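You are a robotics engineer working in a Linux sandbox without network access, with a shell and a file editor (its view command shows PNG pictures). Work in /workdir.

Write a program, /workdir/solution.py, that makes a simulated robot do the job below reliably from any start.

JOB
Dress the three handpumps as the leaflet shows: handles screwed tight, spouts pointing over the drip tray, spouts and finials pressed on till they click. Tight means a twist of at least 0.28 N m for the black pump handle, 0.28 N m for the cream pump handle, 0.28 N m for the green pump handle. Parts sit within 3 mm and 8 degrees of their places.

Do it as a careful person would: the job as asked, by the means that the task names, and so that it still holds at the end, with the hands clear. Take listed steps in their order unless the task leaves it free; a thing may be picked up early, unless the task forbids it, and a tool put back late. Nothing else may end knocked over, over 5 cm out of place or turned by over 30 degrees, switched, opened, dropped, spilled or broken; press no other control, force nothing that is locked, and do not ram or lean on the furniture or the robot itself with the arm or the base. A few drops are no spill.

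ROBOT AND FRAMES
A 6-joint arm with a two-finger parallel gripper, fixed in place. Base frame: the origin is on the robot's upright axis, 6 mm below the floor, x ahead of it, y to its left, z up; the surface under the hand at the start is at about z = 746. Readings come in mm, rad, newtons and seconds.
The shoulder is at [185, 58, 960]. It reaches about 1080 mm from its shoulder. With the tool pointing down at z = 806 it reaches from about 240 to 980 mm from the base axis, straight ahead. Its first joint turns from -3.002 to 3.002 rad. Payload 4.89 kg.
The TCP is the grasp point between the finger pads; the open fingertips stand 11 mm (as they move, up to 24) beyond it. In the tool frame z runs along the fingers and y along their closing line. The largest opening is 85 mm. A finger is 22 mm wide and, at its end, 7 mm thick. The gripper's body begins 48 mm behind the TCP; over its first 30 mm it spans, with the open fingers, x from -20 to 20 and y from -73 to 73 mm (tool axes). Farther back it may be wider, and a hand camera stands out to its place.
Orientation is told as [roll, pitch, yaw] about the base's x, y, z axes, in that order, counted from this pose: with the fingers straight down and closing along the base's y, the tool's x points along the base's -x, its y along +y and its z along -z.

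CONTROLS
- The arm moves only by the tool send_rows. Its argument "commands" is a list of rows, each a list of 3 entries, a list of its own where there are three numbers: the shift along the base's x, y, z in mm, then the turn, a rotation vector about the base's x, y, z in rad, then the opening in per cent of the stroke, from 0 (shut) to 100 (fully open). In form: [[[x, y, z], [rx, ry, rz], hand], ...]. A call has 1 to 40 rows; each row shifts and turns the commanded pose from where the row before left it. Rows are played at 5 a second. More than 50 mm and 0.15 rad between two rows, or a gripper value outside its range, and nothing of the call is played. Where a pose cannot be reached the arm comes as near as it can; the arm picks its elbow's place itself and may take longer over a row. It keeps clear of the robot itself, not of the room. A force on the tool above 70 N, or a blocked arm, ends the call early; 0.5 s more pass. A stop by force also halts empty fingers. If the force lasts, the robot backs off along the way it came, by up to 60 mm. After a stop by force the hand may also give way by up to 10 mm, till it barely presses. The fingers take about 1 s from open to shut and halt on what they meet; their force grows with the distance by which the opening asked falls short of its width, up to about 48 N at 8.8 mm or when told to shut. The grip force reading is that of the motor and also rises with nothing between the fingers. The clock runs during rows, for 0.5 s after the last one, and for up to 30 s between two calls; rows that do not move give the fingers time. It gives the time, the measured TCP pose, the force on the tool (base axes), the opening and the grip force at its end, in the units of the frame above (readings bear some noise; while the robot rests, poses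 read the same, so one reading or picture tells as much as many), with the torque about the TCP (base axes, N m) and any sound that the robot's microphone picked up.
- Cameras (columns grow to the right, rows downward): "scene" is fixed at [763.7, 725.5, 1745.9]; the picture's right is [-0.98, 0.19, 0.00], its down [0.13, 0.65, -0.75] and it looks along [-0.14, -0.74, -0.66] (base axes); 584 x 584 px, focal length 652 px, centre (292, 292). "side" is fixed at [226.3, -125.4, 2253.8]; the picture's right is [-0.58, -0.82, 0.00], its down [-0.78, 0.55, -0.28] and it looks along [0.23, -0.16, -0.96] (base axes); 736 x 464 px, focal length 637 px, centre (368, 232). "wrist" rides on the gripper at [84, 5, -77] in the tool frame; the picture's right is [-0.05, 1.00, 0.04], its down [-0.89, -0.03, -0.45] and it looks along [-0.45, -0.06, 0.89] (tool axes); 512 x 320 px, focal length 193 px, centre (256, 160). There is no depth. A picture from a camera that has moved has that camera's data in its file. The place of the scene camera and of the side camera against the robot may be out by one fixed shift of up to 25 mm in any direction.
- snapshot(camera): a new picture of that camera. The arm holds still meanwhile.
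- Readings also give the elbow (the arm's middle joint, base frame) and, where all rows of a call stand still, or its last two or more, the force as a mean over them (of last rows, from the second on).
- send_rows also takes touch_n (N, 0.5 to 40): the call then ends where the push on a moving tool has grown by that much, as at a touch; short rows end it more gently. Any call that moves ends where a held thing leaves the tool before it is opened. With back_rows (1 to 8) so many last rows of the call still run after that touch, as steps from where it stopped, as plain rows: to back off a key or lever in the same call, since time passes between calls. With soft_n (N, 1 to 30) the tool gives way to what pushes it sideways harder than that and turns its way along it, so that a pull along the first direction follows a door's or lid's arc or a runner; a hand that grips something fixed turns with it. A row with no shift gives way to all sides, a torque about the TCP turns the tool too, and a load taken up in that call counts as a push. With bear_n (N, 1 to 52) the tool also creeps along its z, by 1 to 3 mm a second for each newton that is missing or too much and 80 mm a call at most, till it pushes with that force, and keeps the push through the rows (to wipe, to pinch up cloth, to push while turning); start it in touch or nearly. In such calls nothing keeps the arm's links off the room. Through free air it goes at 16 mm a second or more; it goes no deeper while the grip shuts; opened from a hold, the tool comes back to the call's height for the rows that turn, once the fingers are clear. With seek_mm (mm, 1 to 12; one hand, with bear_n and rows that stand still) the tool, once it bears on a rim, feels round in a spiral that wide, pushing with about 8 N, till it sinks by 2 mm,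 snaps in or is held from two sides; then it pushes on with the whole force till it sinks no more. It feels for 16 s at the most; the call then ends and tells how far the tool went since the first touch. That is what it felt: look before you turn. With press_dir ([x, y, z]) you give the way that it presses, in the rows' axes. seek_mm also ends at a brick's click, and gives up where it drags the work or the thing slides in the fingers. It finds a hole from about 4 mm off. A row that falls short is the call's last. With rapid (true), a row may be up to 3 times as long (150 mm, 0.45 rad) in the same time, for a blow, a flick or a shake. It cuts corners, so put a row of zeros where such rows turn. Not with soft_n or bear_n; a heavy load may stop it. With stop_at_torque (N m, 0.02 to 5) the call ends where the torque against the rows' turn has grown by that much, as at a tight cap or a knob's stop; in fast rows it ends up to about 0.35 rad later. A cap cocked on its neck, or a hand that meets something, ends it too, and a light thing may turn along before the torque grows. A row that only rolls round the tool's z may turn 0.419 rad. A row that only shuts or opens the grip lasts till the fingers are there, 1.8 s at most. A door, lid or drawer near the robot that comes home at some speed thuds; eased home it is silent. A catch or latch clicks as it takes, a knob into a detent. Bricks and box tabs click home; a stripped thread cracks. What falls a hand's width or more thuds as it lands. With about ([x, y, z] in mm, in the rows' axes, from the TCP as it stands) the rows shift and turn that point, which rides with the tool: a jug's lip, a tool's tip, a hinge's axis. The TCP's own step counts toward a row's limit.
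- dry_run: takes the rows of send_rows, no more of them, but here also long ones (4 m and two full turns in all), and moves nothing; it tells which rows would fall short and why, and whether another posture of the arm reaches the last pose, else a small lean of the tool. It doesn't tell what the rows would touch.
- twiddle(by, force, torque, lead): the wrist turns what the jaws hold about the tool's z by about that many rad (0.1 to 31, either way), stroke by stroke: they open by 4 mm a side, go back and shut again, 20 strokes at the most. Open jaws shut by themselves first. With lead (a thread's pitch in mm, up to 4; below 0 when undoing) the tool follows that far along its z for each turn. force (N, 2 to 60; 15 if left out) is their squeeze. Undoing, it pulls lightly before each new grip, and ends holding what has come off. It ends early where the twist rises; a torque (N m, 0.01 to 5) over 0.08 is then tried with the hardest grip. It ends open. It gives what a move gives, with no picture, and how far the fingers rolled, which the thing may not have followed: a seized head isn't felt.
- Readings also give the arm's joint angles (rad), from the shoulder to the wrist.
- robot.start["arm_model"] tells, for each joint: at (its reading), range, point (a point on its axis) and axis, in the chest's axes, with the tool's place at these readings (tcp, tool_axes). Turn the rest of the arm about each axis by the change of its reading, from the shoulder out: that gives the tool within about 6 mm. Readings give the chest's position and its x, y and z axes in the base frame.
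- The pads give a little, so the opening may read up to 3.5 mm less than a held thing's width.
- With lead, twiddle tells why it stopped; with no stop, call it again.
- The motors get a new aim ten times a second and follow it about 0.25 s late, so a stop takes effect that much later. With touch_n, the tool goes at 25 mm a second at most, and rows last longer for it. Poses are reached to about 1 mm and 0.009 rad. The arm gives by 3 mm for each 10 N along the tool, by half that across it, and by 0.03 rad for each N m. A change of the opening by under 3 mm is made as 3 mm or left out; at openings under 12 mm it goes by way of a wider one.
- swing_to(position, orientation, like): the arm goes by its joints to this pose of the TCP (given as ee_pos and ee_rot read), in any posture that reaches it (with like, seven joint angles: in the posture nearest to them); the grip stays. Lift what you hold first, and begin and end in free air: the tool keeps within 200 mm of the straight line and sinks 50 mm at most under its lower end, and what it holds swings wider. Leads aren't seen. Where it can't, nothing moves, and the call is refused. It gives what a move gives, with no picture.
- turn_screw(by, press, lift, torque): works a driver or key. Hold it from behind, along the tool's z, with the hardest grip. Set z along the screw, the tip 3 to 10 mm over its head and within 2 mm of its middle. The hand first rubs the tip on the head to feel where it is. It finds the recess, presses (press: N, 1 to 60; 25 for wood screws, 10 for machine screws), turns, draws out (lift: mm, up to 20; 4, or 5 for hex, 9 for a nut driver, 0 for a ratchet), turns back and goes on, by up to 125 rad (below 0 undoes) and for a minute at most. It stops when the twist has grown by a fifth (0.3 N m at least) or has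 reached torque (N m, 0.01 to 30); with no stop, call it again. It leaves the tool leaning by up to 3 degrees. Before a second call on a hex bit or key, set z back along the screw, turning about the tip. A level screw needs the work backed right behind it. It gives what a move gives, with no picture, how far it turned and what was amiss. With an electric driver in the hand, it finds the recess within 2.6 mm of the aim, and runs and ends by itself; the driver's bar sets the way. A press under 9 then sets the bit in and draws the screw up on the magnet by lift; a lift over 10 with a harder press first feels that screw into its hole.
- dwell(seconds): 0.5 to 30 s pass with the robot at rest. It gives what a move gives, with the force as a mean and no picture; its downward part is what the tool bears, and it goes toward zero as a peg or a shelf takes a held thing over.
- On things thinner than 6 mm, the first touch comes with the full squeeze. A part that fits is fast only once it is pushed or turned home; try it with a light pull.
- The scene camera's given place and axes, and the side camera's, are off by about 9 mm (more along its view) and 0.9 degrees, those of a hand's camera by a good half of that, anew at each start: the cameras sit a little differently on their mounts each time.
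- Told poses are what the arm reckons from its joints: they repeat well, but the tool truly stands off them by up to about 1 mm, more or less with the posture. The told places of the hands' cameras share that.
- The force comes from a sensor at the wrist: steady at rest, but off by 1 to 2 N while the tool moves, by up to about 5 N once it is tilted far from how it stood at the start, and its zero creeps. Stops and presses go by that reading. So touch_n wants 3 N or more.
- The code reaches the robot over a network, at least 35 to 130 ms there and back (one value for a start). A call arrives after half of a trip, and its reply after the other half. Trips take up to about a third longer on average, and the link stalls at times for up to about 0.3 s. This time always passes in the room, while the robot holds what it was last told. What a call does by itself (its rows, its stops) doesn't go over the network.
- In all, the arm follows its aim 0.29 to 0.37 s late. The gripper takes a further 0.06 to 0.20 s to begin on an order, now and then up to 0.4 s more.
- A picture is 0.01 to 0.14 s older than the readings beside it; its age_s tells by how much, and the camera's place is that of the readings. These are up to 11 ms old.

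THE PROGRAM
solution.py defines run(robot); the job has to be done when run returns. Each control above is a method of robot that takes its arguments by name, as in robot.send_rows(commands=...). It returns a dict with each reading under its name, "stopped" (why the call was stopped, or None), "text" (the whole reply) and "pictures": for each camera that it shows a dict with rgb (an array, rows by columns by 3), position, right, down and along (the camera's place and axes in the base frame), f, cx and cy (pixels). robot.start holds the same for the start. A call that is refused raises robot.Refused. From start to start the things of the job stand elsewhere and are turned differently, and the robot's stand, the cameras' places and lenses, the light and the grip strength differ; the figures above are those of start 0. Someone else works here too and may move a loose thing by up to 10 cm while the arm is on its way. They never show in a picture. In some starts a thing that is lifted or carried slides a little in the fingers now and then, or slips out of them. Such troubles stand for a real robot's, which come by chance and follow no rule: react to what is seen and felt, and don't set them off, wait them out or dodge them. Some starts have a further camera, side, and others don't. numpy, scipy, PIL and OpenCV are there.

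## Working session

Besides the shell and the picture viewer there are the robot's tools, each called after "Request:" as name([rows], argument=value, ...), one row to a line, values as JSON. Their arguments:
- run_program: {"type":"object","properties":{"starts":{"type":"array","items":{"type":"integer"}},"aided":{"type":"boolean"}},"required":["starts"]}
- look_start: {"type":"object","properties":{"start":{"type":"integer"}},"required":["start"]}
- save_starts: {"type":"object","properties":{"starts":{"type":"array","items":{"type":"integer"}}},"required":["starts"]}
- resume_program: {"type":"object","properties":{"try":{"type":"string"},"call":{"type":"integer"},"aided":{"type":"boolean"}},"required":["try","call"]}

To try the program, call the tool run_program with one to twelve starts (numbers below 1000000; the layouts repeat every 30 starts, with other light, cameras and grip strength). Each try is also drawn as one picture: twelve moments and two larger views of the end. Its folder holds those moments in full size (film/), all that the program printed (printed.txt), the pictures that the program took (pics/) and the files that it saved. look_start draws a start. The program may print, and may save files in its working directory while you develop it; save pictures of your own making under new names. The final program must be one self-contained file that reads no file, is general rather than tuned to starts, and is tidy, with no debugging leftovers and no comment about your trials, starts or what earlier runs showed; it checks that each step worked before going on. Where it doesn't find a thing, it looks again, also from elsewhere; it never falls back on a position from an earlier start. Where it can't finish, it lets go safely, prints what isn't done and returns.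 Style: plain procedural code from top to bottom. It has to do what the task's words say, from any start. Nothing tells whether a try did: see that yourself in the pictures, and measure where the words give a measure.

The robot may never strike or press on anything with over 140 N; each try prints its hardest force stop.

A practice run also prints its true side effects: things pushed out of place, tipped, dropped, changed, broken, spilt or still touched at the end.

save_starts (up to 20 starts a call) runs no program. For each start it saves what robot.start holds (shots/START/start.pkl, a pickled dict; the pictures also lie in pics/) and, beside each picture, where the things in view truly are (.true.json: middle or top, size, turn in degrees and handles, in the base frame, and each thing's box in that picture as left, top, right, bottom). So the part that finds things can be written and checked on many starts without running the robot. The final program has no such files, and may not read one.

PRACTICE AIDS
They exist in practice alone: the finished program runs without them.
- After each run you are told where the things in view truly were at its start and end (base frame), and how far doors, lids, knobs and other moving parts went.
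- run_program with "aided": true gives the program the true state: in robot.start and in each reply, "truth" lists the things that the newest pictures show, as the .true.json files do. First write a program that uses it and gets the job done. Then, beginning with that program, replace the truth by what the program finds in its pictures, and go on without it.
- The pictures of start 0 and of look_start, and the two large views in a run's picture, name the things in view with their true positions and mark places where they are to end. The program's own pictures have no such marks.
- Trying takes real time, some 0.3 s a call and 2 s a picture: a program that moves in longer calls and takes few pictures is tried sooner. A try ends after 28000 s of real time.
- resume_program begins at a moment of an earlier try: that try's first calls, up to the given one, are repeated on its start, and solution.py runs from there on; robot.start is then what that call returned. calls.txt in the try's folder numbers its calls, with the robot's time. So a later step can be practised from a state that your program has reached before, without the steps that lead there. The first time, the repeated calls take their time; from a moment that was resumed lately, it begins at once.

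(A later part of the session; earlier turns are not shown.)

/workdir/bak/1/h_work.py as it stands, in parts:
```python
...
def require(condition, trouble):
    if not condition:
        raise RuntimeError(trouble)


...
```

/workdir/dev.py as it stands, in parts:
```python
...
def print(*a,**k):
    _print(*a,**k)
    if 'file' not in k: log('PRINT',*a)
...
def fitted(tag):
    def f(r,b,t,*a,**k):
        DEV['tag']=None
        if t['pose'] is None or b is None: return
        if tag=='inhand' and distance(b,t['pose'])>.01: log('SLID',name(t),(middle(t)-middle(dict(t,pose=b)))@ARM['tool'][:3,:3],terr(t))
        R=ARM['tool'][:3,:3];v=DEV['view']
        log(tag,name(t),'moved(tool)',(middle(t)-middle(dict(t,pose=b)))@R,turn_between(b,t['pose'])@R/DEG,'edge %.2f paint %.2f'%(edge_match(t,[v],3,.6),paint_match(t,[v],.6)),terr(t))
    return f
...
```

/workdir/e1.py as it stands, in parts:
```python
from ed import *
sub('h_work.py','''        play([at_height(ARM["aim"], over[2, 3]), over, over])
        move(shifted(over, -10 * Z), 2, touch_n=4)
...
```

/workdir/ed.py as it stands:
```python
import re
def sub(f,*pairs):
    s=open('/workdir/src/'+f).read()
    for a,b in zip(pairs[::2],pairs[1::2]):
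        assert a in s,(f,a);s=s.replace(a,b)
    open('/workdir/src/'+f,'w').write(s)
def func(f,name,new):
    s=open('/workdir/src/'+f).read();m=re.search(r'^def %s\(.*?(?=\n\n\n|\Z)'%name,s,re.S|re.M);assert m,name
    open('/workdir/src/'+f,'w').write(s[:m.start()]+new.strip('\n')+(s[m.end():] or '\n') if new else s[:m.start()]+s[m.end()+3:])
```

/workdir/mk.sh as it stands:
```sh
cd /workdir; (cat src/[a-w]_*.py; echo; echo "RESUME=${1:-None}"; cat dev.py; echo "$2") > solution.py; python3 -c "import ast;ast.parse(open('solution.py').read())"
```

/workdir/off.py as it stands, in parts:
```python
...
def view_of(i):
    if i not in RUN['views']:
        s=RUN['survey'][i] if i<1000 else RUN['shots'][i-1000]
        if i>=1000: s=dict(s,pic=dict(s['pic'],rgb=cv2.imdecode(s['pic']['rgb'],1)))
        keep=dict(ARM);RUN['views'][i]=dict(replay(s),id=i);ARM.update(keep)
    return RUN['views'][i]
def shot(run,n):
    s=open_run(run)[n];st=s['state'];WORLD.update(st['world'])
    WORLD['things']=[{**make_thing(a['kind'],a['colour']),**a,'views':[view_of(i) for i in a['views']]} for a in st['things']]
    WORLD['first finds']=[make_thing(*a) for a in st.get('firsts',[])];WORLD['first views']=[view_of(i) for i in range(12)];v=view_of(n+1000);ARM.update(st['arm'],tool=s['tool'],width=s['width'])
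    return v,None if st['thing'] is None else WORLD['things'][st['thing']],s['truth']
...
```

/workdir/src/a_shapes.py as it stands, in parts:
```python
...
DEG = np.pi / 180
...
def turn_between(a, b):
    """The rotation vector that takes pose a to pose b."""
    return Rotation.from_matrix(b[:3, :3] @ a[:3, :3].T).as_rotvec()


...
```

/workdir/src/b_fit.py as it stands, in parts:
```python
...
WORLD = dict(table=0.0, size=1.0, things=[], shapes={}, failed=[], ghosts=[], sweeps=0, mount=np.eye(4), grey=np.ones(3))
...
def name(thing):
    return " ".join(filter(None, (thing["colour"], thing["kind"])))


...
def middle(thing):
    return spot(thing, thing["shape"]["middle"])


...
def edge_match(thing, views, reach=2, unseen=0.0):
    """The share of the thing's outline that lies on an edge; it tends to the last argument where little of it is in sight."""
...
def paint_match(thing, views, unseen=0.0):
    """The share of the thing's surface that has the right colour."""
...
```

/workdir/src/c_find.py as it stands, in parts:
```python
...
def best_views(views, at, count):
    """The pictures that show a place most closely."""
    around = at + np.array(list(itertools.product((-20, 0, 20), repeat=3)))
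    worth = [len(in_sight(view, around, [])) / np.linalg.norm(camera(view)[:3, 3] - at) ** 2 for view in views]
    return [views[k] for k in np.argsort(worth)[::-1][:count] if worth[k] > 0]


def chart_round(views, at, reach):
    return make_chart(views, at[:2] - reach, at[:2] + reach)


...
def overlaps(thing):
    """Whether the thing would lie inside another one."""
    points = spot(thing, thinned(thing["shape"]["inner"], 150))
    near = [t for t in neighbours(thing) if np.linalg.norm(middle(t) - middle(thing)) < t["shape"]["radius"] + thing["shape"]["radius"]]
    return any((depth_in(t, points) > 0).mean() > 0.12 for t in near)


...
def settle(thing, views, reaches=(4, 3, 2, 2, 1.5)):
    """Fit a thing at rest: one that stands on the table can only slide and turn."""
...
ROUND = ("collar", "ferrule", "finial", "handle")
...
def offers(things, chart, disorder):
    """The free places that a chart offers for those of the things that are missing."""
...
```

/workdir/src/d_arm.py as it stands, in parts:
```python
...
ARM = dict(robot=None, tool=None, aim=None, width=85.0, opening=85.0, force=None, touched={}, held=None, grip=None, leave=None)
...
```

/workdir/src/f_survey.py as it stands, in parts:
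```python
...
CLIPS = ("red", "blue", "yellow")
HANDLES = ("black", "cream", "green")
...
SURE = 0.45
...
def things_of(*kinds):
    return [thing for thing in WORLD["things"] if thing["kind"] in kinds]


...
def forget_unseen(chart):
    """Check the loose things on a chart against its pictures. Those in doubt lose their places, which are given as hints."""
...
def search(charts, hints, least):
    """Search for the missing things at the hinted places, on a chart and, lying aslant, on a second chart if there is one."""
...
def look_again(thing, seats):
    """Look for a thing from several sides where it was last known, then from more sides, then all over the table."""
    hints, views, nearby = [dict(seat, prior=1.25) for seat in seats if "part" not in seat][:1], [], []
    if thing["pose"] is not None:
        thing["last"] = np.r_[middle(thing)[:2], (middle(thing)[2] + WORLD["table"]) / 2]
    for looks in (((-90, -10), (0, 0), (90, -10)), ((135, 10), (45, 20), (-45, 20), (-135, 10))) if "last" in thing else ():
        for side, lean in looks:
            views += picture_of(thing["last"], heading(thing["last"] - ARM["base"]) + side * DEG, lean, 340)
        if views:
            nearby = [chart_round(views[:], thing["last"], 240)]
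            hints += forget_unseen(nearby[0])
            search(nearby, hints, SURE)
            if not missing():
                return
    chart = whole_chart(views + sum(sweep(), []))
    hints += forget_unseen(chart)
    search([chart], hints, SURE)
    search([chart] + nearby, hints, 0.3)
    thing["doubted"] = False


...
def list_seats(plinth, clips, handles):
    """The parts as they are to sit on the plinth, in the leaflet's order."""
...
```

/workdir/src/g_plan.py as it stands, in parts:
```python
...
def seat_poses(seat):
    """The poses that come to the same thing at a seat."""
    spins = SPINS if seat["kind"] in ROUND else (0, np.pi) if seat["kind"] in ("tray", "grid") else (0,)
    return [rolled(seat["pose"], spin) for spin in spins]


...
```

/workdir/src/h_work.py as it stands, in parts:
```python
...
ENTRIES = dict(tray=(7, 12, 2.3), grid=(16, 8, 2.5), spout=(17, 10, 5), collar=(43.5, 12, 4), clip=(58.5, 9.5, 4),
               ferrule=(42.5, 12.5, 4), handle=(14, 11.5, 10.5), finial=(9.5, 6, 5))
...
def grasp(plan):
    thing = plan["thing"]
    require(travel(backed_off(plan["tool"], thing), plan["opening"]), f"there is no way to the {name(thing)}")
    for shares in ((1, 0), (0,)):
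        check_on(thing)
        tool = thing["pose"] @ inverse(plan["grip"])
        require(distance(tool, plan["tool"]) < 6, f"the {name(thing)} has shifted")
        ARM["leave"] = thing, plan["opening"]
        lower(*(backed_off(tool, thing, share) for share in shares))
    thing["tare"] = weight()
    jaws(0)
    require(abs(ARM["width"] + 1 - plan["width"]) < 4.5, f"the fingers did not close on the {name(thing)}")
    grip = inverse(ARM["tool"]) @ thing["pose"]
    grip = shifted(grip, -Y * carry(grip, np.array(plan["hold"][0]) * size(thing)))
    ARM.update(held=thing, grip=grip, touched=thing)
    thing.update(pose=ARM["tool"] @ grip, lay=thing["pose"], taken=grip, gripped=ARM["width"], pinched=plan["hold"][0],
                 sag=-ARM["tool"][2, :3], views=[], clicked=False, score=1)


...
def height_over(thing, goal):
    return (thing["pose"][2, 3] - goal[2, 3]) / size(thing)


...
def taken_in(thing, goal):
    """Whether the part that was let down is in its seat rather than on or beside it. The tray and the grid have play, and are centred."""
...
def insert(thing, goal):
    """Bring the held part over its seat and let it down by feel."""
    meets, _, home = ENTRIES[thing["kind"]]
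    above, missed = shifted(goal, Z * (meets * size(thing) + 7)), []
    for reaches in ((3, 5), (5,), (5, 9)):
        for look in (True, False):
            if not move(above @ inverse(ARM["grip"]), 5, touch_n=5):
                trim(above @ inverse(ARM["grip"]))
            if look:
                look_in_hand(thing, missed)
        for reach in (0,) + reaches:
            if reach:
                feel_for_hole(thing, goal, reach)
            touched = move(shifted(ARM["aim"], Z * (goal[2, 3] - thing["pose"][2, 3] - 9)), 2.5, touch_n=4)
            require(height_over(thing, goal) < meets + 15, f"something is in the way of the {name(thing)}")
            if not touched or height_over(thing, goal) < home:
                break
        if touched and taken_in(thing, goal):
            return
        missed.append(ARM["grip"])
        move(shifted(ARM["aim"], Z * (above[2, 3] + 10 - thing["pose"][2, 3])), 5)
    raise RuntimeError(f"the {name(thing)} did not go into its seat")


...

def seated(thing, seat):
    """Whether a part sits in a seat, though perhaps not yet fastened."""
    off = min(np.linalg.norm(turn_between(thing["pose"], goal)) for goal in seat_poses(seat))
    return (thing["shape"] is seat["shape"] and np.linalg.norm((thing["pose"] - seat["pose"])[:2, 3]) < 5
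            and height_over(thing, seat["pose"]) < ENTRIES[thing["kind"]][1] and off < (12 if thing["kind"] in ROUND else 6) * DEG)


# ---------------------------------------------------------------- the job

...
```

```bash
cd /workdir; export OMP_NUM_THREADS=1 OPENBLAS_NUM_THREADS=1; cat src/g_plan.py; sed -n 560,600p runs/037_start56/log.txt | cut -c1-230
```

```text
# ---------------------------------------------------------------- choosing grips and moves

# Where a part can be held: the point between the pads, the closing line (None: any line across the part's axis),
# the width there, how far the fingertips pass the point, and a cost.
HOLDS = dict(
    tray=[((x, y, 14), Y, 2, 5, abs(x) / 10) for x in (0, -40, 40, -80, 80) for y in (-28, 28)],
    grid=[((x, 0, 23), X, 12, 5, 0) for x in (-55, 55)] + [((x, 0, 8), Y, 48, 4, 3 + abs(x) / 10) for x in (0, -90, 90)],
    spout=[((0, 0, 38), None, 10, 0, 0), ((0, 0, 90), None, 10, 14, 10), ((0, 0, 135), X, 10, 16, 14)]
    + [((0, y, z), None, 10, 6, cost) for y, z, cost in ((0, 56, 14), (0, 88, 15), (0, 120, 18), (62, 108, 24))],
    collar=[((0, 0, 5), None, 54, 2.5, 0)],
    clip=[((x, -35.5, 52), Y, 3.6, 10, abs(x) / 8) for x in (0, -16, 16)]
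    + [((0, 0, 9), X, 25.4, 5, 6), ((0, -35.5, 50), X, 66, 12, 8), ((0, 0, 14), X, 25.4, 3, 14)],
    ferrule=[((0, 0, 14), None, 25.6, 6, 0), ((0, 0, 21), None, 25.6, 4, 4), ((0, 0, 14), Z, 27.7, 6, 8)],
    finial=[((0, 0, 8), None, 24.6, 4.5, 0), ((0, 0, 13), None, 24.6, 4, 14)],
    handle=[((0, 0, z), None, width, 10, cost)
            for z, width, cost in ((110, 37, 0), (90, 34, 2), (126, 38, 2), (65, 29, 5), (35, 25, 10), (11, 25.6, 20), (168, 8.6, 25))])
LEDGES = dict(tray=2, grid=15, spout=36)
LEANS = (0, 12, -12, 24, -24, 33, -33, 39, -39, 45, -45, 51, -51, 58, -58, 70, -70)
SPINS = np.arange(24) * np.pi / 12
NO_PLAN = dict(cost=np.inf, later=np.inf)


def loose_parts():
    return [thing for thing in things_of(*HOLDS) if thing["pose"] is not None and not thing.get("mounted")]


def lowest(tool, width):
    return carry(tool, hand_corners(width))[..., 2].min()


def lean_cost(tool):
    return 2 * (np.arccos(min(-tool[2, 2], 1)) / (30 * DEG)) ** 2


def grips(thing, holds):
    """All ways to take a part as it lies, the best ones first."""
    rot, found = thing["pose"][:3, :3], []
    level = rot[:, 0] if abs(rot[2, 2]) > 0.9 else unit(np.cross(Z, rot[:, 2]))
    around = [(turn(rot[:, 2] * k * np.pi / 24) @ level, k % 2) for k in range(48)]
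    for hold in holds:
        point, line, width, depth, cost = hold
        at, width, ledge = spot(thing, point), width * size(thing), LEDGES.get(thing["kind"], 0)
        floor = spot(thing, Z * ledge * (point[2] > ledge))[2] if upright(thing) else WORLD["table"]
        lines = around if line is None else [(rot @ line, 0), (-rot @ line, 0)]
        for (y, odd), lean in itertools.product([(y, odd) for y, odd in lines if abs(y[2]) < 0.55], LEANS):
            z = turn(y * lean * DEG) @ unit(y * y[2] - Z)
            x = np.cross(y, z)
            short = max(floor + 2 + 11 * abs(x[2]) + (width / 2 + 7) * abs(y[2]) - at[2] - depth * z[2], 0)
            aside = np.sign(x[2]) * min(short / (abs(x[2]) + 1e-6), 8) * (abs(x[2]) > 0.1)
            lift = short - aside * x[2]
            tool = pose(at + z * (depth - fingertip(width)) + x * aside + Z * lift, np.stack([x, y, z], 1))
            grip = inverse(tool) @ thing["pose"]
            if lift < (6 if upright(thing) else min(depth - 2.5, 6)) and z[2] < -0.3:
                total = cost + 8 * odd + lift / 2 + lean_cost(tool) + 10 * abs(y[2]) + 8 * (grip[0, 3] < -45)
                found.append(dict(thing=thing, hold=hold, tool=tool, grip=grip, width=width, cost=total))
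    return sorted(found, key=lambda plan: plan["cost"])


def backed_off(tool, thing, share=1.0):
    """Where the open hand goes first when it leaves a part: up, or from a spout backward, as a finger may be under its arch."""
    return shifted(tool, 45 * share * (-tool[:3, 2] if thing["kind"] == "spout" else Z))


def squeeze(tool, opening, grip, thing, scene):
    """The cost of lowering the open hand round a part: the tighter the more; infinite if it cannot be done."""
    if tool[2, 2] > -0.3 or not reachable(tool, 0.4) or lowest(tool, opening) < WORLD["table"] + 1.5:
        return np.inf
    own, cloud = carry(tool @ grip, thing["shape"]["skin"] * size(thing)), scene["cloud"]
    near = (np.abs(cloud - carry(tool, -90 * Z))[:, :2].max(1) < 165) | (cloud[:, 2] > posture(tool)[2][1:, 2].min() - 90)
    others, gaps = cloud[near], np.inf
    cloud, least = np.vstack([own, others]), np.repeat([1.5, 2.5], [2, 9])
    if thing is ARM["held"]:
        least = np.minimum(least, hand_gaps(tool, opening, own) - 1)
    for way in (2, 14, 28, 45, 70, 100, 135, 175, 225):
        at = shifted(backed_off(tool, thing, min(way / 45, 1)), Z * max(way - 45, 0))
        gaps = np.minimum(gaps, hand_gaps(at, opening, cloud[cloud[:, 2] > at[2, 3] - 90]))
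        if thing["kind"] == "spout":
            gaps = np.minimum(gaps, hand_gaps(shifted(tool, Z * way), opening, others[others[:, 2] > at[2, 3] - 90]))
        if (gaps < least).any():
            return np.inf
    top = overhead(tool, np.vstack([hand_points(opening), carry(inverse(tool), thinned(own, 300))]), scene)
    over = at_height(backed_off(tool, thing), max(top[2, 3], tool[2, 3] + own[:, 2].max() + 25 - lowest(tool, opening)))
    if not reachable(top, 0.2) or not reachable(over, 0.2):
        return np.inf
    strain = max(40 - posture(top)[1], 0) / 10 + (0 if reachable(tool) and reachable(top, 0.5) and reachable(over, 0.5) else 15)
    failures = sum(((tool * other)[:3, 1:3].sum(0) > 0.985) @ [0.7, 0.3] for other in WORLD["failed"] if distance(tool, other) < 12)
    return 12 * (np.maximum(1 - gaps / 8, 0) ** 2).sum() + strain + 3 * failures ** 2


def best_opening(tool, plan, plays, scene):
    """The cost of the tool's pose and the opening that goes with it; less play between the pads and the part costs more."""
    best = (np.inf, 85)
    for play in plays:
        opening = min(plan["width"] + 2 * play, 85)
        best = min(best, (squeeze(tool, opening, plan["grip"], plan["thing"], scene), opening))
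        if best[0] < 3:
            break
    return best


def best_goal(plan, goals, scene, known):
    """The plan completed by the best of the goal poses. Known holds the tool poses that were judged before."""
    best = dict(plan, cost=np.inf)
    for goal in goals:
        tool = goal @ inverse(plan["grip"])
        key = (round(plan["width"]), *np.round(tool[:3] * [30, 30, 30, 0.7]).ravel())
        if key not in known:
            known[key] = best_opening(tool, plan, (8, 4), scene)
        cost = plan["cost"] + known[key][0] + lean_cost(tool)
        if cost < best["cost"]:
            best = dict(plan, goal=goal, release=known[key][1], cost=cost)
    return best


def best_plan(thing, goals, others, holds=None):
    """The cheapest way to take a part from among the others and, if goals are given, to bring it to one of them."""
    best, scene, known = NO_PLAN, scenery(others), {}
    for plan in grips(thing, holds or HOLDS[thing["kind"]]):
        if plan["cost"] >= best["cost"] - 0.5:
            break
        cost, plan["opening"] = best_opening(plan["tool"], plan, (9, 4.5), scene)
        plan["cost"] += cost
        if goals and plan["cost"] < best["cost"]:
            plan = best_goal(plan, goals, scene, known)
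        if plan["cost"] < best["cost"]:
            best = plan
    return best


def covered(thing):
    """Whether another loose part lies on this one."""
    lifted = np.vstack([thinned(skin(thing), 400) + Z * rise for rise in (10, 25)])
    return any(depth_in(other, lifted).max() > 3 for other in loose_parts()
               if other is not thing and np.linalg.norm(middle(other) - middle(thing)) < 250)


def seat_poses(seat):
    """The poses that come to the same thing at a seat."""
    spins = SPINS if seat["kind"] in ROUND else (0, np.pi) if seat["kind"] in ("tray", "grid") else (0,)
    return [rolled(seat["pose"], spin) for spin in spins]


def free_places(thing, rests, others):
    """Lists of poses at which a part could rest on the table, well clear of the others; the best place first."""
    room = np.zeros((520, 520), np.uint8)
    cv2.fillConvexPoly(room, np.int32(cells(WORLD["border"]))[::-1].T.copy(), 1)
    room = cv2.dilate(room, np.ones((7, 7)))
    room[cells(np.vstack([skin(other) for other in others]))] = 0
    room = 5 * cv2.distanceTransform(room, cv2.DIST_L2, 5)
    grid = np.mgrid[-300:1000:15, -1000:1000:15, 0:1].reshape(3, -1).T
    grid = grid[(np.abs(radius_of(grid) - 620) < 230) & (room[cells(grid)] > 30)]
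    rests = [pose(rot=turn(Z * spin)) @ rest for rest in rests for spin in SPINS]
    rims = [thinned(skin(dict(thing, pose=rest)), 100) for rest in rests]
    clear = np.array([np.min([room[cells(grid + point)] for point in rim], axis=0) for rim in rims]).clip(0, 55)
    merit = clear.max(0) - 0.02 * np.linalg.norm((grid - middle(thing))[:, :2], axis=1) - 0.05 * np.abs(radius_of(grid) - 620)
    for _ in range(8):
        k = merit.argmax()
        merit[np.linalg.norm(grid - grid[k], axis=1) < 70] = -999
        yield [shifted(rest, grid[k]) for rest, gap in zip(rests, clear[:, k]) if gap > max(20, 0.6 * clear[:, k].max())]


def free_holes(spout):
    """Lists of poses in which a spout could stand for the time being, one for each empty socket and cup."""
    others = cKDTree(scenery(neighbours(spout))["cloud"])
    for foot in spout_holes(*things_of("plinth", "spout rack")):
        stands = [dict(spout, pose=pose(foot, turn(Z * spin))) for spin in SPINS]
        if np.hypot(*(foot - spout["pose"][:3, 3])[:2]) > 20:
            yield [stand["pose"] for stand in stands if others.query(skin(stand)[skin(stand)[:, 2] > foot[2] + 40])[0].min() > 12]


def parking_places(thing, rests, seats):
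    holes = free_holes(thing) if thing["kind"] == "spout" else []
    return filter(None, itertools.chain(holes, free_places(thing, rests, neighbours(ARM["held"]) + seats)))


def set_down_rests(thing):
    """How a part is best put on the table, where handles and spouts lie and all else stands; failing that, as it lay."""
    as_it_lay = resting(thing, turn_between(pose(), thing["lay" if thing is ARM["held"] else "pose"]) / DEG)
    if thing["kind"] == "handle":
        return [rolled(resting(thing, (87, 0, 0)), np.pi / 2 - heading(thing["pose"][2, :2]))], [as_it_lay]
    tilts = [(0, 90, 0), (0, -90, 0), (-55, 0, 0)] if thing["kind"] == "spout" else [(0, 0, 0)]
    return [resting(thing, tilt) for tilt in tilts], [as_it_lay]


def fixtures():
    return [thing for thing in neighbours(None) if thing["kind"] not in HOLDS or thing.get("mounted")]


def last_seat(thing, seats):
    return max(k for k, seat in enumerate(seats) if seat["shape"] is thing["shape"])


def seats_before(thing, seats):
    """The seats that are still empty, but will be filled when the last part like this one is fetched."""
    return [seat for seat in seats[:last_seat(thing, seats)] if "part" not in seat]


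def plan_aside(thing, seats):
    """A plan that puts a part on a free place, from which it can well be brought to its seat."""
    if covered(thing) or best_plan(thing, None, neighbours(thing))["cost"] == np.inf:
        return NO_PLAN
    options = []
    for rests in set_down_rests(thing):
        for goals in parking_places(thing, rests, seats):
            if thing["kind"] == "handle":
                goals = sorted(goals, key=lambda goal: goal[:3, 2] @ (goal[:3, 3] - ARM["base"]))[:len(goals) // 4 + 1]
            plan = best_plan(thing, goals, neighbours(thing))
            if plan["cost"] < np.inf:
                parked, ends = dict(thing, pose=plan["goal"]), seat_poses(seats[last_seat(thing, seats)])
                filled = [seat for seat in seats_before(thing, seats) if gap_between(seat, parked) > 3]
                plan["later"] = best_plan(parked, ends, fixtures() + filled)["cost"]
                options.append((plan["later"] + plan["cost"] / 4, plan))
                if min(map(first, options)) < 14 + 3 * len(options):
                    break
        if options:
            return min(options, key=first)[1]
    return NO_PLAN


def gap_between(a, b):
    return cKDTree(skin(a)[:, :2]).query(thinned(skin(b), 500)[:, :2])[0].min()


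def with_room(thing, goals, plan, seats, depth):
    """The plan for a part or, where that saves enough, a plan that first sets aside a loose part that hems it in."""
    free = best_plan(thing, goals, fixtures()) if depth and plan["cost"] > 14 else plan
    for other in sorted(loose_parts(), key=lambda other: gap_between(thing, other)) if free["cost"] + 12 < plan["cost"] else []:
        tight = squeeze(free["tool"], free["opening"], free["grip"], thing, scenery([other])) == np.inf
        if other is not thing and (tight or covered(thing) and gap_between(thing, other) < 3):
            clearing = with_room(other, None, plan_aside(other, seats), seats, depth - 1)
            if clearing["cost"] + free["cost"] + 12 < plan["cost"]:
                return clearing
    return plan


def in_the_way(thing, seats):
    """Whether a part lies on the plinth, or could hardly be taken any more when its turn comes."""
    if thing["kind"] == "handle" and gap_between(things_of("plinth")[0], thing) < 3:
        return True
    if any(gap_between(seat, thing) < 3 for seat in seats_before(thing, seats) if seat["shape"] is not thing["shape"]):
        return True
    later = best_plan(thing, None, fixtures() + seats_before(thing, seats))["cost"]
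    return later > 12 and later > best_plan(thing, None, fixtures())["cost"] + 8


def next_move(seat, seats):
    """The next move toward filling a seat: the part to its seat or to where it can be gripped better, or some part out of the way."""
    for thing in loose_parts():
        if thing.get("approved") is not thing["pose"]:
            if in_the_way(thing, seats):
                plan = with_room(thing, None, plan_aside(thing, seats), seats, 2)
                if plan["cost"] < np.inf:
                    return plan
            thing["approved"] = thing["pose"]
    parts, goals = [thing for thing in loose_parts() if thing["shape"] is seat["shape"]], seat_poses(seat)
    parts = [thing for thing in parts if gap_between(seat, thing) < 3] or parts
    plans = [NO_PLAN] + [best_plan(thing, goals, neighbours(thing)) for thing in parts if not covered(thing)]
    best = dict(min(plans, key=lambda plan: plan["cost"]), seat=seat)
    if best["cost"] < np.inf:
        best = with_room(best["thing"], goals, best, seats, 2)
        aside = plan_aside(best["thing"], seats) if "seat" in best and best["cost"] > 20 else NO_PLAN
        return aside if aside["cost"] + aside["later"] + 8 < best["cost"] else best
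    for thing in parts:
        plans.append(with_room(thing, None, plan_aside(thing, seats), seats, 2))
    return min(plans, key=lambda plan: plan["cost"])
 529 1257.7     . (36, array([0., 0., 0.])) {'bear_n': 6, 'stop_at_torque': 0.25} p [587.4, -308.4, 993.4] F [2.8, -0.1, 4.5] T [0.06, 0.03, 0.03] w 37.6    
 530 1259.7     . (2, array([0., 0., 0.]))  p [587.4, -308.3, 993.4] F [0.2, 0.0, 0.6] T [-0.01, 0.01, -0.01] w 58.4    
 531 1263.4     . (15, array([0., 0., 0.])) {'rapid': True} p [586.9, -308.0, 991.5] F [-0.2, 0.0, 0.8] T [0.02, -0.05, -0.01] w 58.4    
 532 1264.5     . (2, array([-0.4, -0.1,  0.9]))  p [586.9, -308.1, 991.6] F [-0.1, -0.3, 0.8] T [0.05, -0.04, -0.01] w 58.4    
 533 1265.6     . (2, array([ 0.1, -0.4,  2.7])) {'touch_n': 6} p [586.3, -309.0, 994.9] F [0.1, 0.2, 0.7] T [-0.03, -0.02, -0.02] w 58.4    
 534 1266.8     . (2, array([ 0.7,  0.5, -0.6])) {'touch_n': 6} p [587.3, -308.9, 993.7] F [0.0, -0.3, 0.5] T [0.05, -0.02, -0.02] w 58.4    
 535 1268.5     . (2, array([0., 0., 0.]))  p [587.2, -308.9, 993.9] F [-0.2, -0.1, 0.8] T [0.01, -0.03, 0.0] w 36.8    
 536 1274.7     . (36, array([0., 0., 0.])) {'bear_n': 6, 'stop_at_torque': 0.25} p [587.0, -308.3, 992.9] F [-1.0, -2.8, 0.8] T [-0.19, -0.07, -0.06] w 36.0 stopped in row 29: the torque grew by the amount asked; the commanded po
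 537 1288.2     . twiddle {'by': 3, 'force': 40, 'torque': 0.45} p [587.1, -308.0, 993.1] F [0.4, -0.2, 0.9] T [0.04, 0.04, -0.01] w 54.0 the twist at the wrist rose to the torque asked for  0.14 
 538 1289.5     . (2, array([0., 0., 0.]))  p [587.2, -308.0, 993.1] F [0.6, -0.1, 0.9] T [0.02, 0.06, -0.01] w 58.0    
 539 1290.6     . (2, array([0., 0., 0.]))  p [587.2, -308.0, 993.1] F [0.4, -0.3, 0.8] T [0.05, 0.02, 0.0] w 58.0    
 540 1292.5     . (6, array([ 0.,  0., 45.]))  p [587.0, -307.5, 1038.3] F [0.0, 0.2, 0.2] T [-0.02, -0.03, -0.02] w 58.0    
 540 1292.5 FILL cream handle (0, 0, 119)
 540 1292.5 PLAN cream handle seat c8 45-/39 hold (0, 0, 110) open 55/53 r 438 cpu 6
 541 1299.7     . (1, array([ 0. ,  0. , 20.9]))  p [587.1, -307.6, 1058.9] F [0.5, 0.0, 0.3] T [0.02, 0.04, -0.01] w 58.0    
 542 1305.3     . (24, array([-271.2,  -47.7, -215.8]))  p [315.5, -356.0, 843.1] F [0.3, 0.8, -0.6] T [-0.1, -0.02, -0.11] w 54.9    
 543 1305.3 check cream handle moved(tool) [-2.9  2.6  3. ] [ 1.6  3.4 -1.3] edge 0.78 paint 0.93 TRUE-est(tool) [-0.8 -0.4  0.4] tilt 87/87 yaw 179
 543 1305.3 PRINT Trouble: the cream handle has shifted.
 544 1310.0     . (19, array([-13. , -27. , 141.9]))  p [302.6, -383.0, 985.4] F [0.2, -0.1, 0.3] T [0.0, 0.0, -0.03] w 84.8    
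 546 1314.4     . (18, array([ 4.9, -1.9,  0.2]))  p [307.3, -385.1, 985.5] F [-0.1, 0.3, 0.1] T [-0.05, -0.02, -0.01] w 84.8    
 548 1319.1     . (19, array([62. , -4.8, -0.5]))  p [368.6, -389.9, 984.8] F [-0.2, 0.1, -0.1] T [-0.02, -0.05, 0.01] w 84.8    
 549 1319.1 REVIEW []
 549 1319.1 PLAN cream handle seat c11 45-/43 hold (0, 0, 126) open 56/54 r 422 cpu 10
 550 1338.5     . (40, array([ -66.7,   44.4, -141.7]))  p [306.0, -349.4, 852.9] F [-0.2, 1.1, -0.5] T [-0.14, -0.08, -0.09] w 56.0    SHORT
 550 1338.5 PRINT Trouble: the arm did not get through (fell short).
 551 1343.0     . (17, array([ -4.1, -33.3, 132.6]))  p [302.3, -382.6, 986.2] F [-0.1, 0.3, 0.6] T [-0.04, -0.02, -0.03] w 84.8    
 553 1347.5     . (18, array([ 4.6, -1.9, -0.1]))  p [306.5, -384.6, 986.1] F [-0.5, 0.0, 0.6] T [0.01, -0.11, 0.0] w 84.8    
 555 1351.9     . (18, array([62.2, -5. , -0.6]))  p [368.8, -389.6, 985.6] F [-0.7, -0.1, 0.3] T [0.04, -0.13, -0.02] w 84.8    
 556 1351.9 REVIEW []
 556 1351.9 PLAN cream handle seat c11 33-/55 hold (0, 0, 110) open 55/53 r 440 cpu 11
 557 1373.0     . (40, array([ -55.6,   30.3, -141.5]))  p [313.0, -360.0, 843.8] F [0.2, 0.8, 0.0] T [-0.09, 0.01, -0.08] w 54.9    
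 558 1373.0 check cream handle moved(tool) [ 0.3  0.  -0.7] [-0.  -0.5  0. ] edge 0.81 paint 0.93 TRUE-est(tool) [-1.3 -0.6  3.1] tilt 87/87 yaw 179
 559 1377.7     . (19, array([  0.2,   0.7, -81.5])) {'touch_n': 6} p [313.0, -359.0, 762.0] F [0.3, 0.8, -0.6] T [-0.15, -0.02, -0.09] w 54.9    
 560 1377.7 check cream handle moved(tool) [-0.  -0.1  0.1] [ 0.  -0.1 -0. ] edge 0.80 paint 0.79 TRUE-est(tool) [-1.2 -0.6  3.1] tilt 87/87 yaw 179
 561 1379.0     . (2, array([ 0.2, -0.3,  0.3])) {'touch_n': 6} p [313.1, -359.1, 762.0] F [0.0, 0.5, -0.2] T [-0.04, -0.04, -0.07] w 54.9    
 562 1380.0     . twiddle {'seconds': 0.5} p [313.1, -359.1, 762.0] F [0.3, 0.5, -0.2] T [-0.07, 0.0, -0.1] w 54.9    
 563 1381.8     . (2, array([0., 0., 0.]))  p [313.1, -359.0, 762.2] F [-0.5, 1.5, 1.2] T [-0.06, 0.01, -0.09] w 37.2    
 564 1384.1     . (8, array([ 0.,  0., 30.]))  p [313.3, -359.5, 792.7] F [-0.2, 0.6, -2.6] T [-0.09, -0.06, -0.07] w 37.2    
 565 1386.0     . (6, array([  0. ,   0. , 140.8]))  p [313.0, -359.2, 933.7] F [0.2, 0.7, -2.1] T [-0.1, 0.01, -0.09] w 37.2    
 566 1390.9     . (21, array([214.5, -35.8,  91.7]))  p [527.8, -395.1, 1025.2] F [0.2, -1.1, -1.6] T [0.12, -0.02, -0.1] w 37.2    
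 567 1390.9 inhand cream handle moved(tool) [0. 0. 0.] [0. 0. 0.] edge 0.77 paint 0.68 TRUE-est(tool) [ 0.1 -0.2  3.3] tilt 0/0 yaw 144
```

```bash
cd /workdir; export OMP_NUM_THREADS=1 OPENBLAS_NUM_THREADS=1; mkdir -p bak/9; cp src/* bak/9/
cat > /tmp/e.py <<'EOF'
from ed import *
sub('f_survey.py','''    hints, views, nearby = [dict(seat, prior=1.25) for seat in seats if "part" not in seat][:1], [], []
    if thing["pose"] is not None:
        thing["last"] = np.r_[middle(thing)[:2], (middle(thing)[2] + WORLD["table"]) / 2]
''','''    hints, views, nearby = [], [], []
    if thing["pose"] is not None:
        thing["last"] = np.r_[middle(thing)[:2], (middle(thing)[2] + WORLD["table"]) / 2]
    for seat in [seat for seat in seats if "part" not in seat and "last" in thing][:1]:
        if np.hypot(*(middle(seat) - thing["last"])[:2]) < 50:
            hints.append(dict(seat, prior=1.25))
''')
sub('h_work.py','''    require(abs(ARM["width"] + 1 - plan["width"]) < 4.5, f"the fingers did not close on the {name(thing)}")
''','''    thing["score"] = float(abs(ARM["width"] + 1 - plan["width"]) < 4.5 and ARM["width"] >= 1)
    require(thing["score"], f"the fingers did not close on the {name(thing)}")
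''','''views=[], clicked=False, score=1)''','''views=[], clicked=False, felt=False)''',
'''        if touched and taken_in(thing, goal):
            return
''','''        thing["felt"] = bool(touched) and taken_in(thing, goal)
        if thing["felt"]:
            return
''')
func('h_work.py','seated','''def seated(thing, seat):
    """Whether a part sits in a seat, though perhaps not yet fastened. For the tray and the grid, pictures alone do not tell."""
    if thing["shape"] is not seat["shape"] or thing["kind"] in ("tray", "grid") and not thing.get("felt"):
        return False
    off = min(np.linalg.norm(turn_between(thing["pose"], goal)) for goal in seat_poses(seat))
    return (np.linalg.norm((thing["pose"] - seat["pose"])[:2, 3]) < 5 and off < (12 if thing["kind"] in ROUND else 6) * DEG
            and height_over(thing, seat["pose"]) < ENTRIES[thing["kind"]][1])
''')
EOF
PYTHONPATH=. python3 /tmp/e.py; git diff 2>/dev/null; diff -r bak/9 src
grep -h -A14 "PLAN tray" runs/03[57]*/log.txt | grep -B0 -A1 "seconds" | grep -v seconds | grep -o " w [0-9.]*" | tr '\n' ' '; grep -h -A14 "PLAN .* clip" runs/03[57]*/log.txt | grep -B0 -A1 "seconds" | grep -v seconds | grep -o " w [0-9.]*" | tr '\n' ' '
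```

```text
diff -r bak/9/f_survey.py src/f_survey.py
102c102
<     hints, views, nearby = [dict(seat, prior=1.25) for seat in seats if "part" not in seat][:1], [], []
---
>     hints, views, nearby = [], [], []
104a105,107
>     for seat in [seat for seat in seats if "part" not in seat and "last" in thing][:1]:
>         if np.hypot(*(middle(seat) - thing["last"])[:2]) < 50:
>             hints.append(dict(seat, prior=1.25))
diff -r bak/9/h_work.py src/h_work.py
56c56,57
<     require(abs(ARM["width"] + 1 - plan["width"]) < 4.5, f"the fingers did not close on the {name(thing)}")
---
>     thing["score"] = float(abs(ARM["width"] + 1 - plan["width"]) < 4.5 and ARM["width"] >= 1)
>     require(thing["score"], f"the fingers did not close on the {name(thing)}")
61c62
<                  sag=-ARM["tool"][2, :3], views=[], clicked=False, score=1)
---
>                  sag=-ARM["tool"][2, :3], views=[], clicked=False, felt=False)
194c195,196
<         if touched and taken_in(thing, goal):
---
>         thing["felt"] = bool(touched) and taken_in(thing, goal)
>         if thing["felt"]:
283c285,287
<     """Whether a part sits in a seat, though perhaps not yet fastened."""
---
>     """Whether a part sits in a seat, though perhaps not yet fastened. For the tray and the grid, pictures alone do not tell."""
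>     if thing["shape"] is not seat["shape"] or thing["kind"] in ("tray", "grid") and not thing.get("felt"):
>         return False
285,286c289,290
<     return (thing["shape"] is seat["shape"] and np.linalg.norm((thing["pose"] - seat["pose"])[:2, 3]) < 5
<             and height_over(thing, seat["pose"]) < ENTRIES[thing["kind"]][1] and off < (12 if thing["kind"] in ROUND else 6) * DEG)
---
>     return (np.linalg.norm((thing["pose"] - seat["pose"])[:2, 3]) < 5 and off < (12 if thing["kind"] in ROUND else 6) * DEG
>             and height_over(thing, seat["pose"]) < ENTRIES[thing["kind"]][1])
 w 2.9  w 2.8  w 2.9  w 2.7  w 2.9  w 2.9  w 2.9  w 3.1  w 2.8  w 2.8  w 2.9  w 2.7  w 2.7  w 2.9  w 2.8  w 3.3  w 3.2  w 2.9  w 4.0  w 4.0  w 4.0  w 3.8  w 3.8  w 3.8  w 3.6  w 3.6  w 3.6  w 4.0  w 4.0  w 4.0  w 3.9  w 3.9  w 3.9  w 3.6  w 3.6  w 3.6  w 3.9  w 3.9  w 3.9  w 4.0  w 4.0  w 4.0  w 4.0  w 4.0  w 4.0  w 3.6  w 3.6  w 3.6  w 3.7  w 3.7  w 3.7  w 4.1  w 4.1  w 4.1  w 3.7  w 3.7  w 3.7  w 3.9  w 3.9  w 3.9  w 4.0  w 27.2  w 4.0  w 4.0  w 3.6  w 3.6  w 3.6 
```

```bash
cd /workdir; export OMP_NUM_THREADS=1 OPENBLAS_NUM_THREADS=1; grep -B1 "did not close" runs/037_start58/log.txt | cut -c1-200
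cat > t29.py <<'EOF'
from off import *
v,t,T=shot('037_start58',76)
g=things_of('grid')[0];views=[view_of(1000+n) for n in (72,74,76)]
g['last']=np.r_[middle(g)[:2],(middle(g)[2]+WORLD['table'])/2]
ch=chart_round(views,g['last'],240);hints=forget_unseen(ch)
print([name(h) for h in hints])
gs=hints+offers([g],ch,1)
seats=list_seats(WORLD['things'][0],CLIPS,HANDLES);gs.append(dict(seats[1],prior=1))
for q in gs:
    settle(q,best_views(views,middle(q),6));print(middle(q),q['prior'],'edge %.2f paint %.2f'%(edge_match(q,q['views']),paint_match(q,q['views'])),overlaps(q))
search([ch],hints,SURE);print(middle(g),g['score'],[q['centre'] for q in T if 'grid' in q['name']])
EOF
python3 t29.py
```

```text
  83  193.7     . (2, array([0., 0., 0.]))  p [588.6, -474.6, 801.0] F [-0.5, 0.5, -0.5] T [-0.04, -0.07, 0.02] w 0.0    
  83  193.7 PRINT Trouble: the fingers did not close on the grid.
--
  99  227.8     . (2, array([0., 0., 0.]))  p [663.0, -393.0, 796.9] F [-1.0, 0.0, -0.2] T [0.01, -0.13, 0.01] w 0.0    
  99  227.8 PRINT Trouble: the fingers did not close on the grid.
--
 117  263.2     . (2, array([0., 0., 0.]))  p [588.0, -465.0, 797.2] F [-0.3, -0.3, -0.4] T [0.06, -0.04, 0.03] w 0.0    
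 117  263.2 PRINT Trouble: the fingers did not close on the grid.
--
 137  323.5     . (2, array([0., 0., 0.]))  p [609.8, -420.8, 786.1] F [-3.8, 4.3, 4.5] T [0.15, 0.25, 0.21] w 3.1 stopped in row 1: the force on the tool passed its limit at 74 N (the readi   
 137  323.5 PRINT Trouble: the fingers did not close on the grid.
['grid']
[ 383.65 -518.72  755.09] 1.25 edge 0.06 paint 0.73 False
[ 303.14 -481.74  755.09] 1 edge 0.64 paint 0.91 False
[ 316.46 -491.28  755.09] 1 edge 0.49 paint 0.89 False
[ 287.51 -470.6   755.09] 1 edge 0.49 paint 0.87 False
[ 334.96 -504.51  755.09] 1 edge 0.46 paint 0.87 False
[ 349.44 -514.8   755.09] 1 edge 0.44 paint 0.85 False
[ 302.84 -481.63  754.52] 0.85 edge 0.65 paint 0.91 False
[ 317.15 -492.19  755.52] 0.85 edge 0.45 paint 0.89 False
[ 333.42 -503.72  756.52] 0.85 edge 0.41 paint 0.87 False
[ 287.72 -471.39  756.88] 0.85 edge 0.45 paint 0.86 False
[ 354.7  -518.79  757.06] 0.85 edge 0.40 paint 0.84 False
[ 302.86 -481.61  754.87] 0.85 edge 0.65 paint 0.91 False
[ 310.62 -486.41  766.26] 0.85 edge 0.37 paint 0.90 False
[ 328.3  -499.98  758.06] 0.85 edge 0.44 paint 0.87 False
[ 344.74 -511.58  758.58] 0.85 edge 0.42 paint 0.85 False
[ 287.72 -471.34  757.08] 0.85 edge 0.46 paint 0.86 False
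[ 621.63 -436.42  773.89] 1 edge 0.64 paint 0.73 False
[ 303.14 -481.74  755.09] 0.6083403911871206 [[303.0, -483.0, 756.0]]
```

```bash
cd /workdir; sh mk.sh; python3 -c "import ast;ast.parse(open('solution.py').read())"
```

```text
(no output)
```

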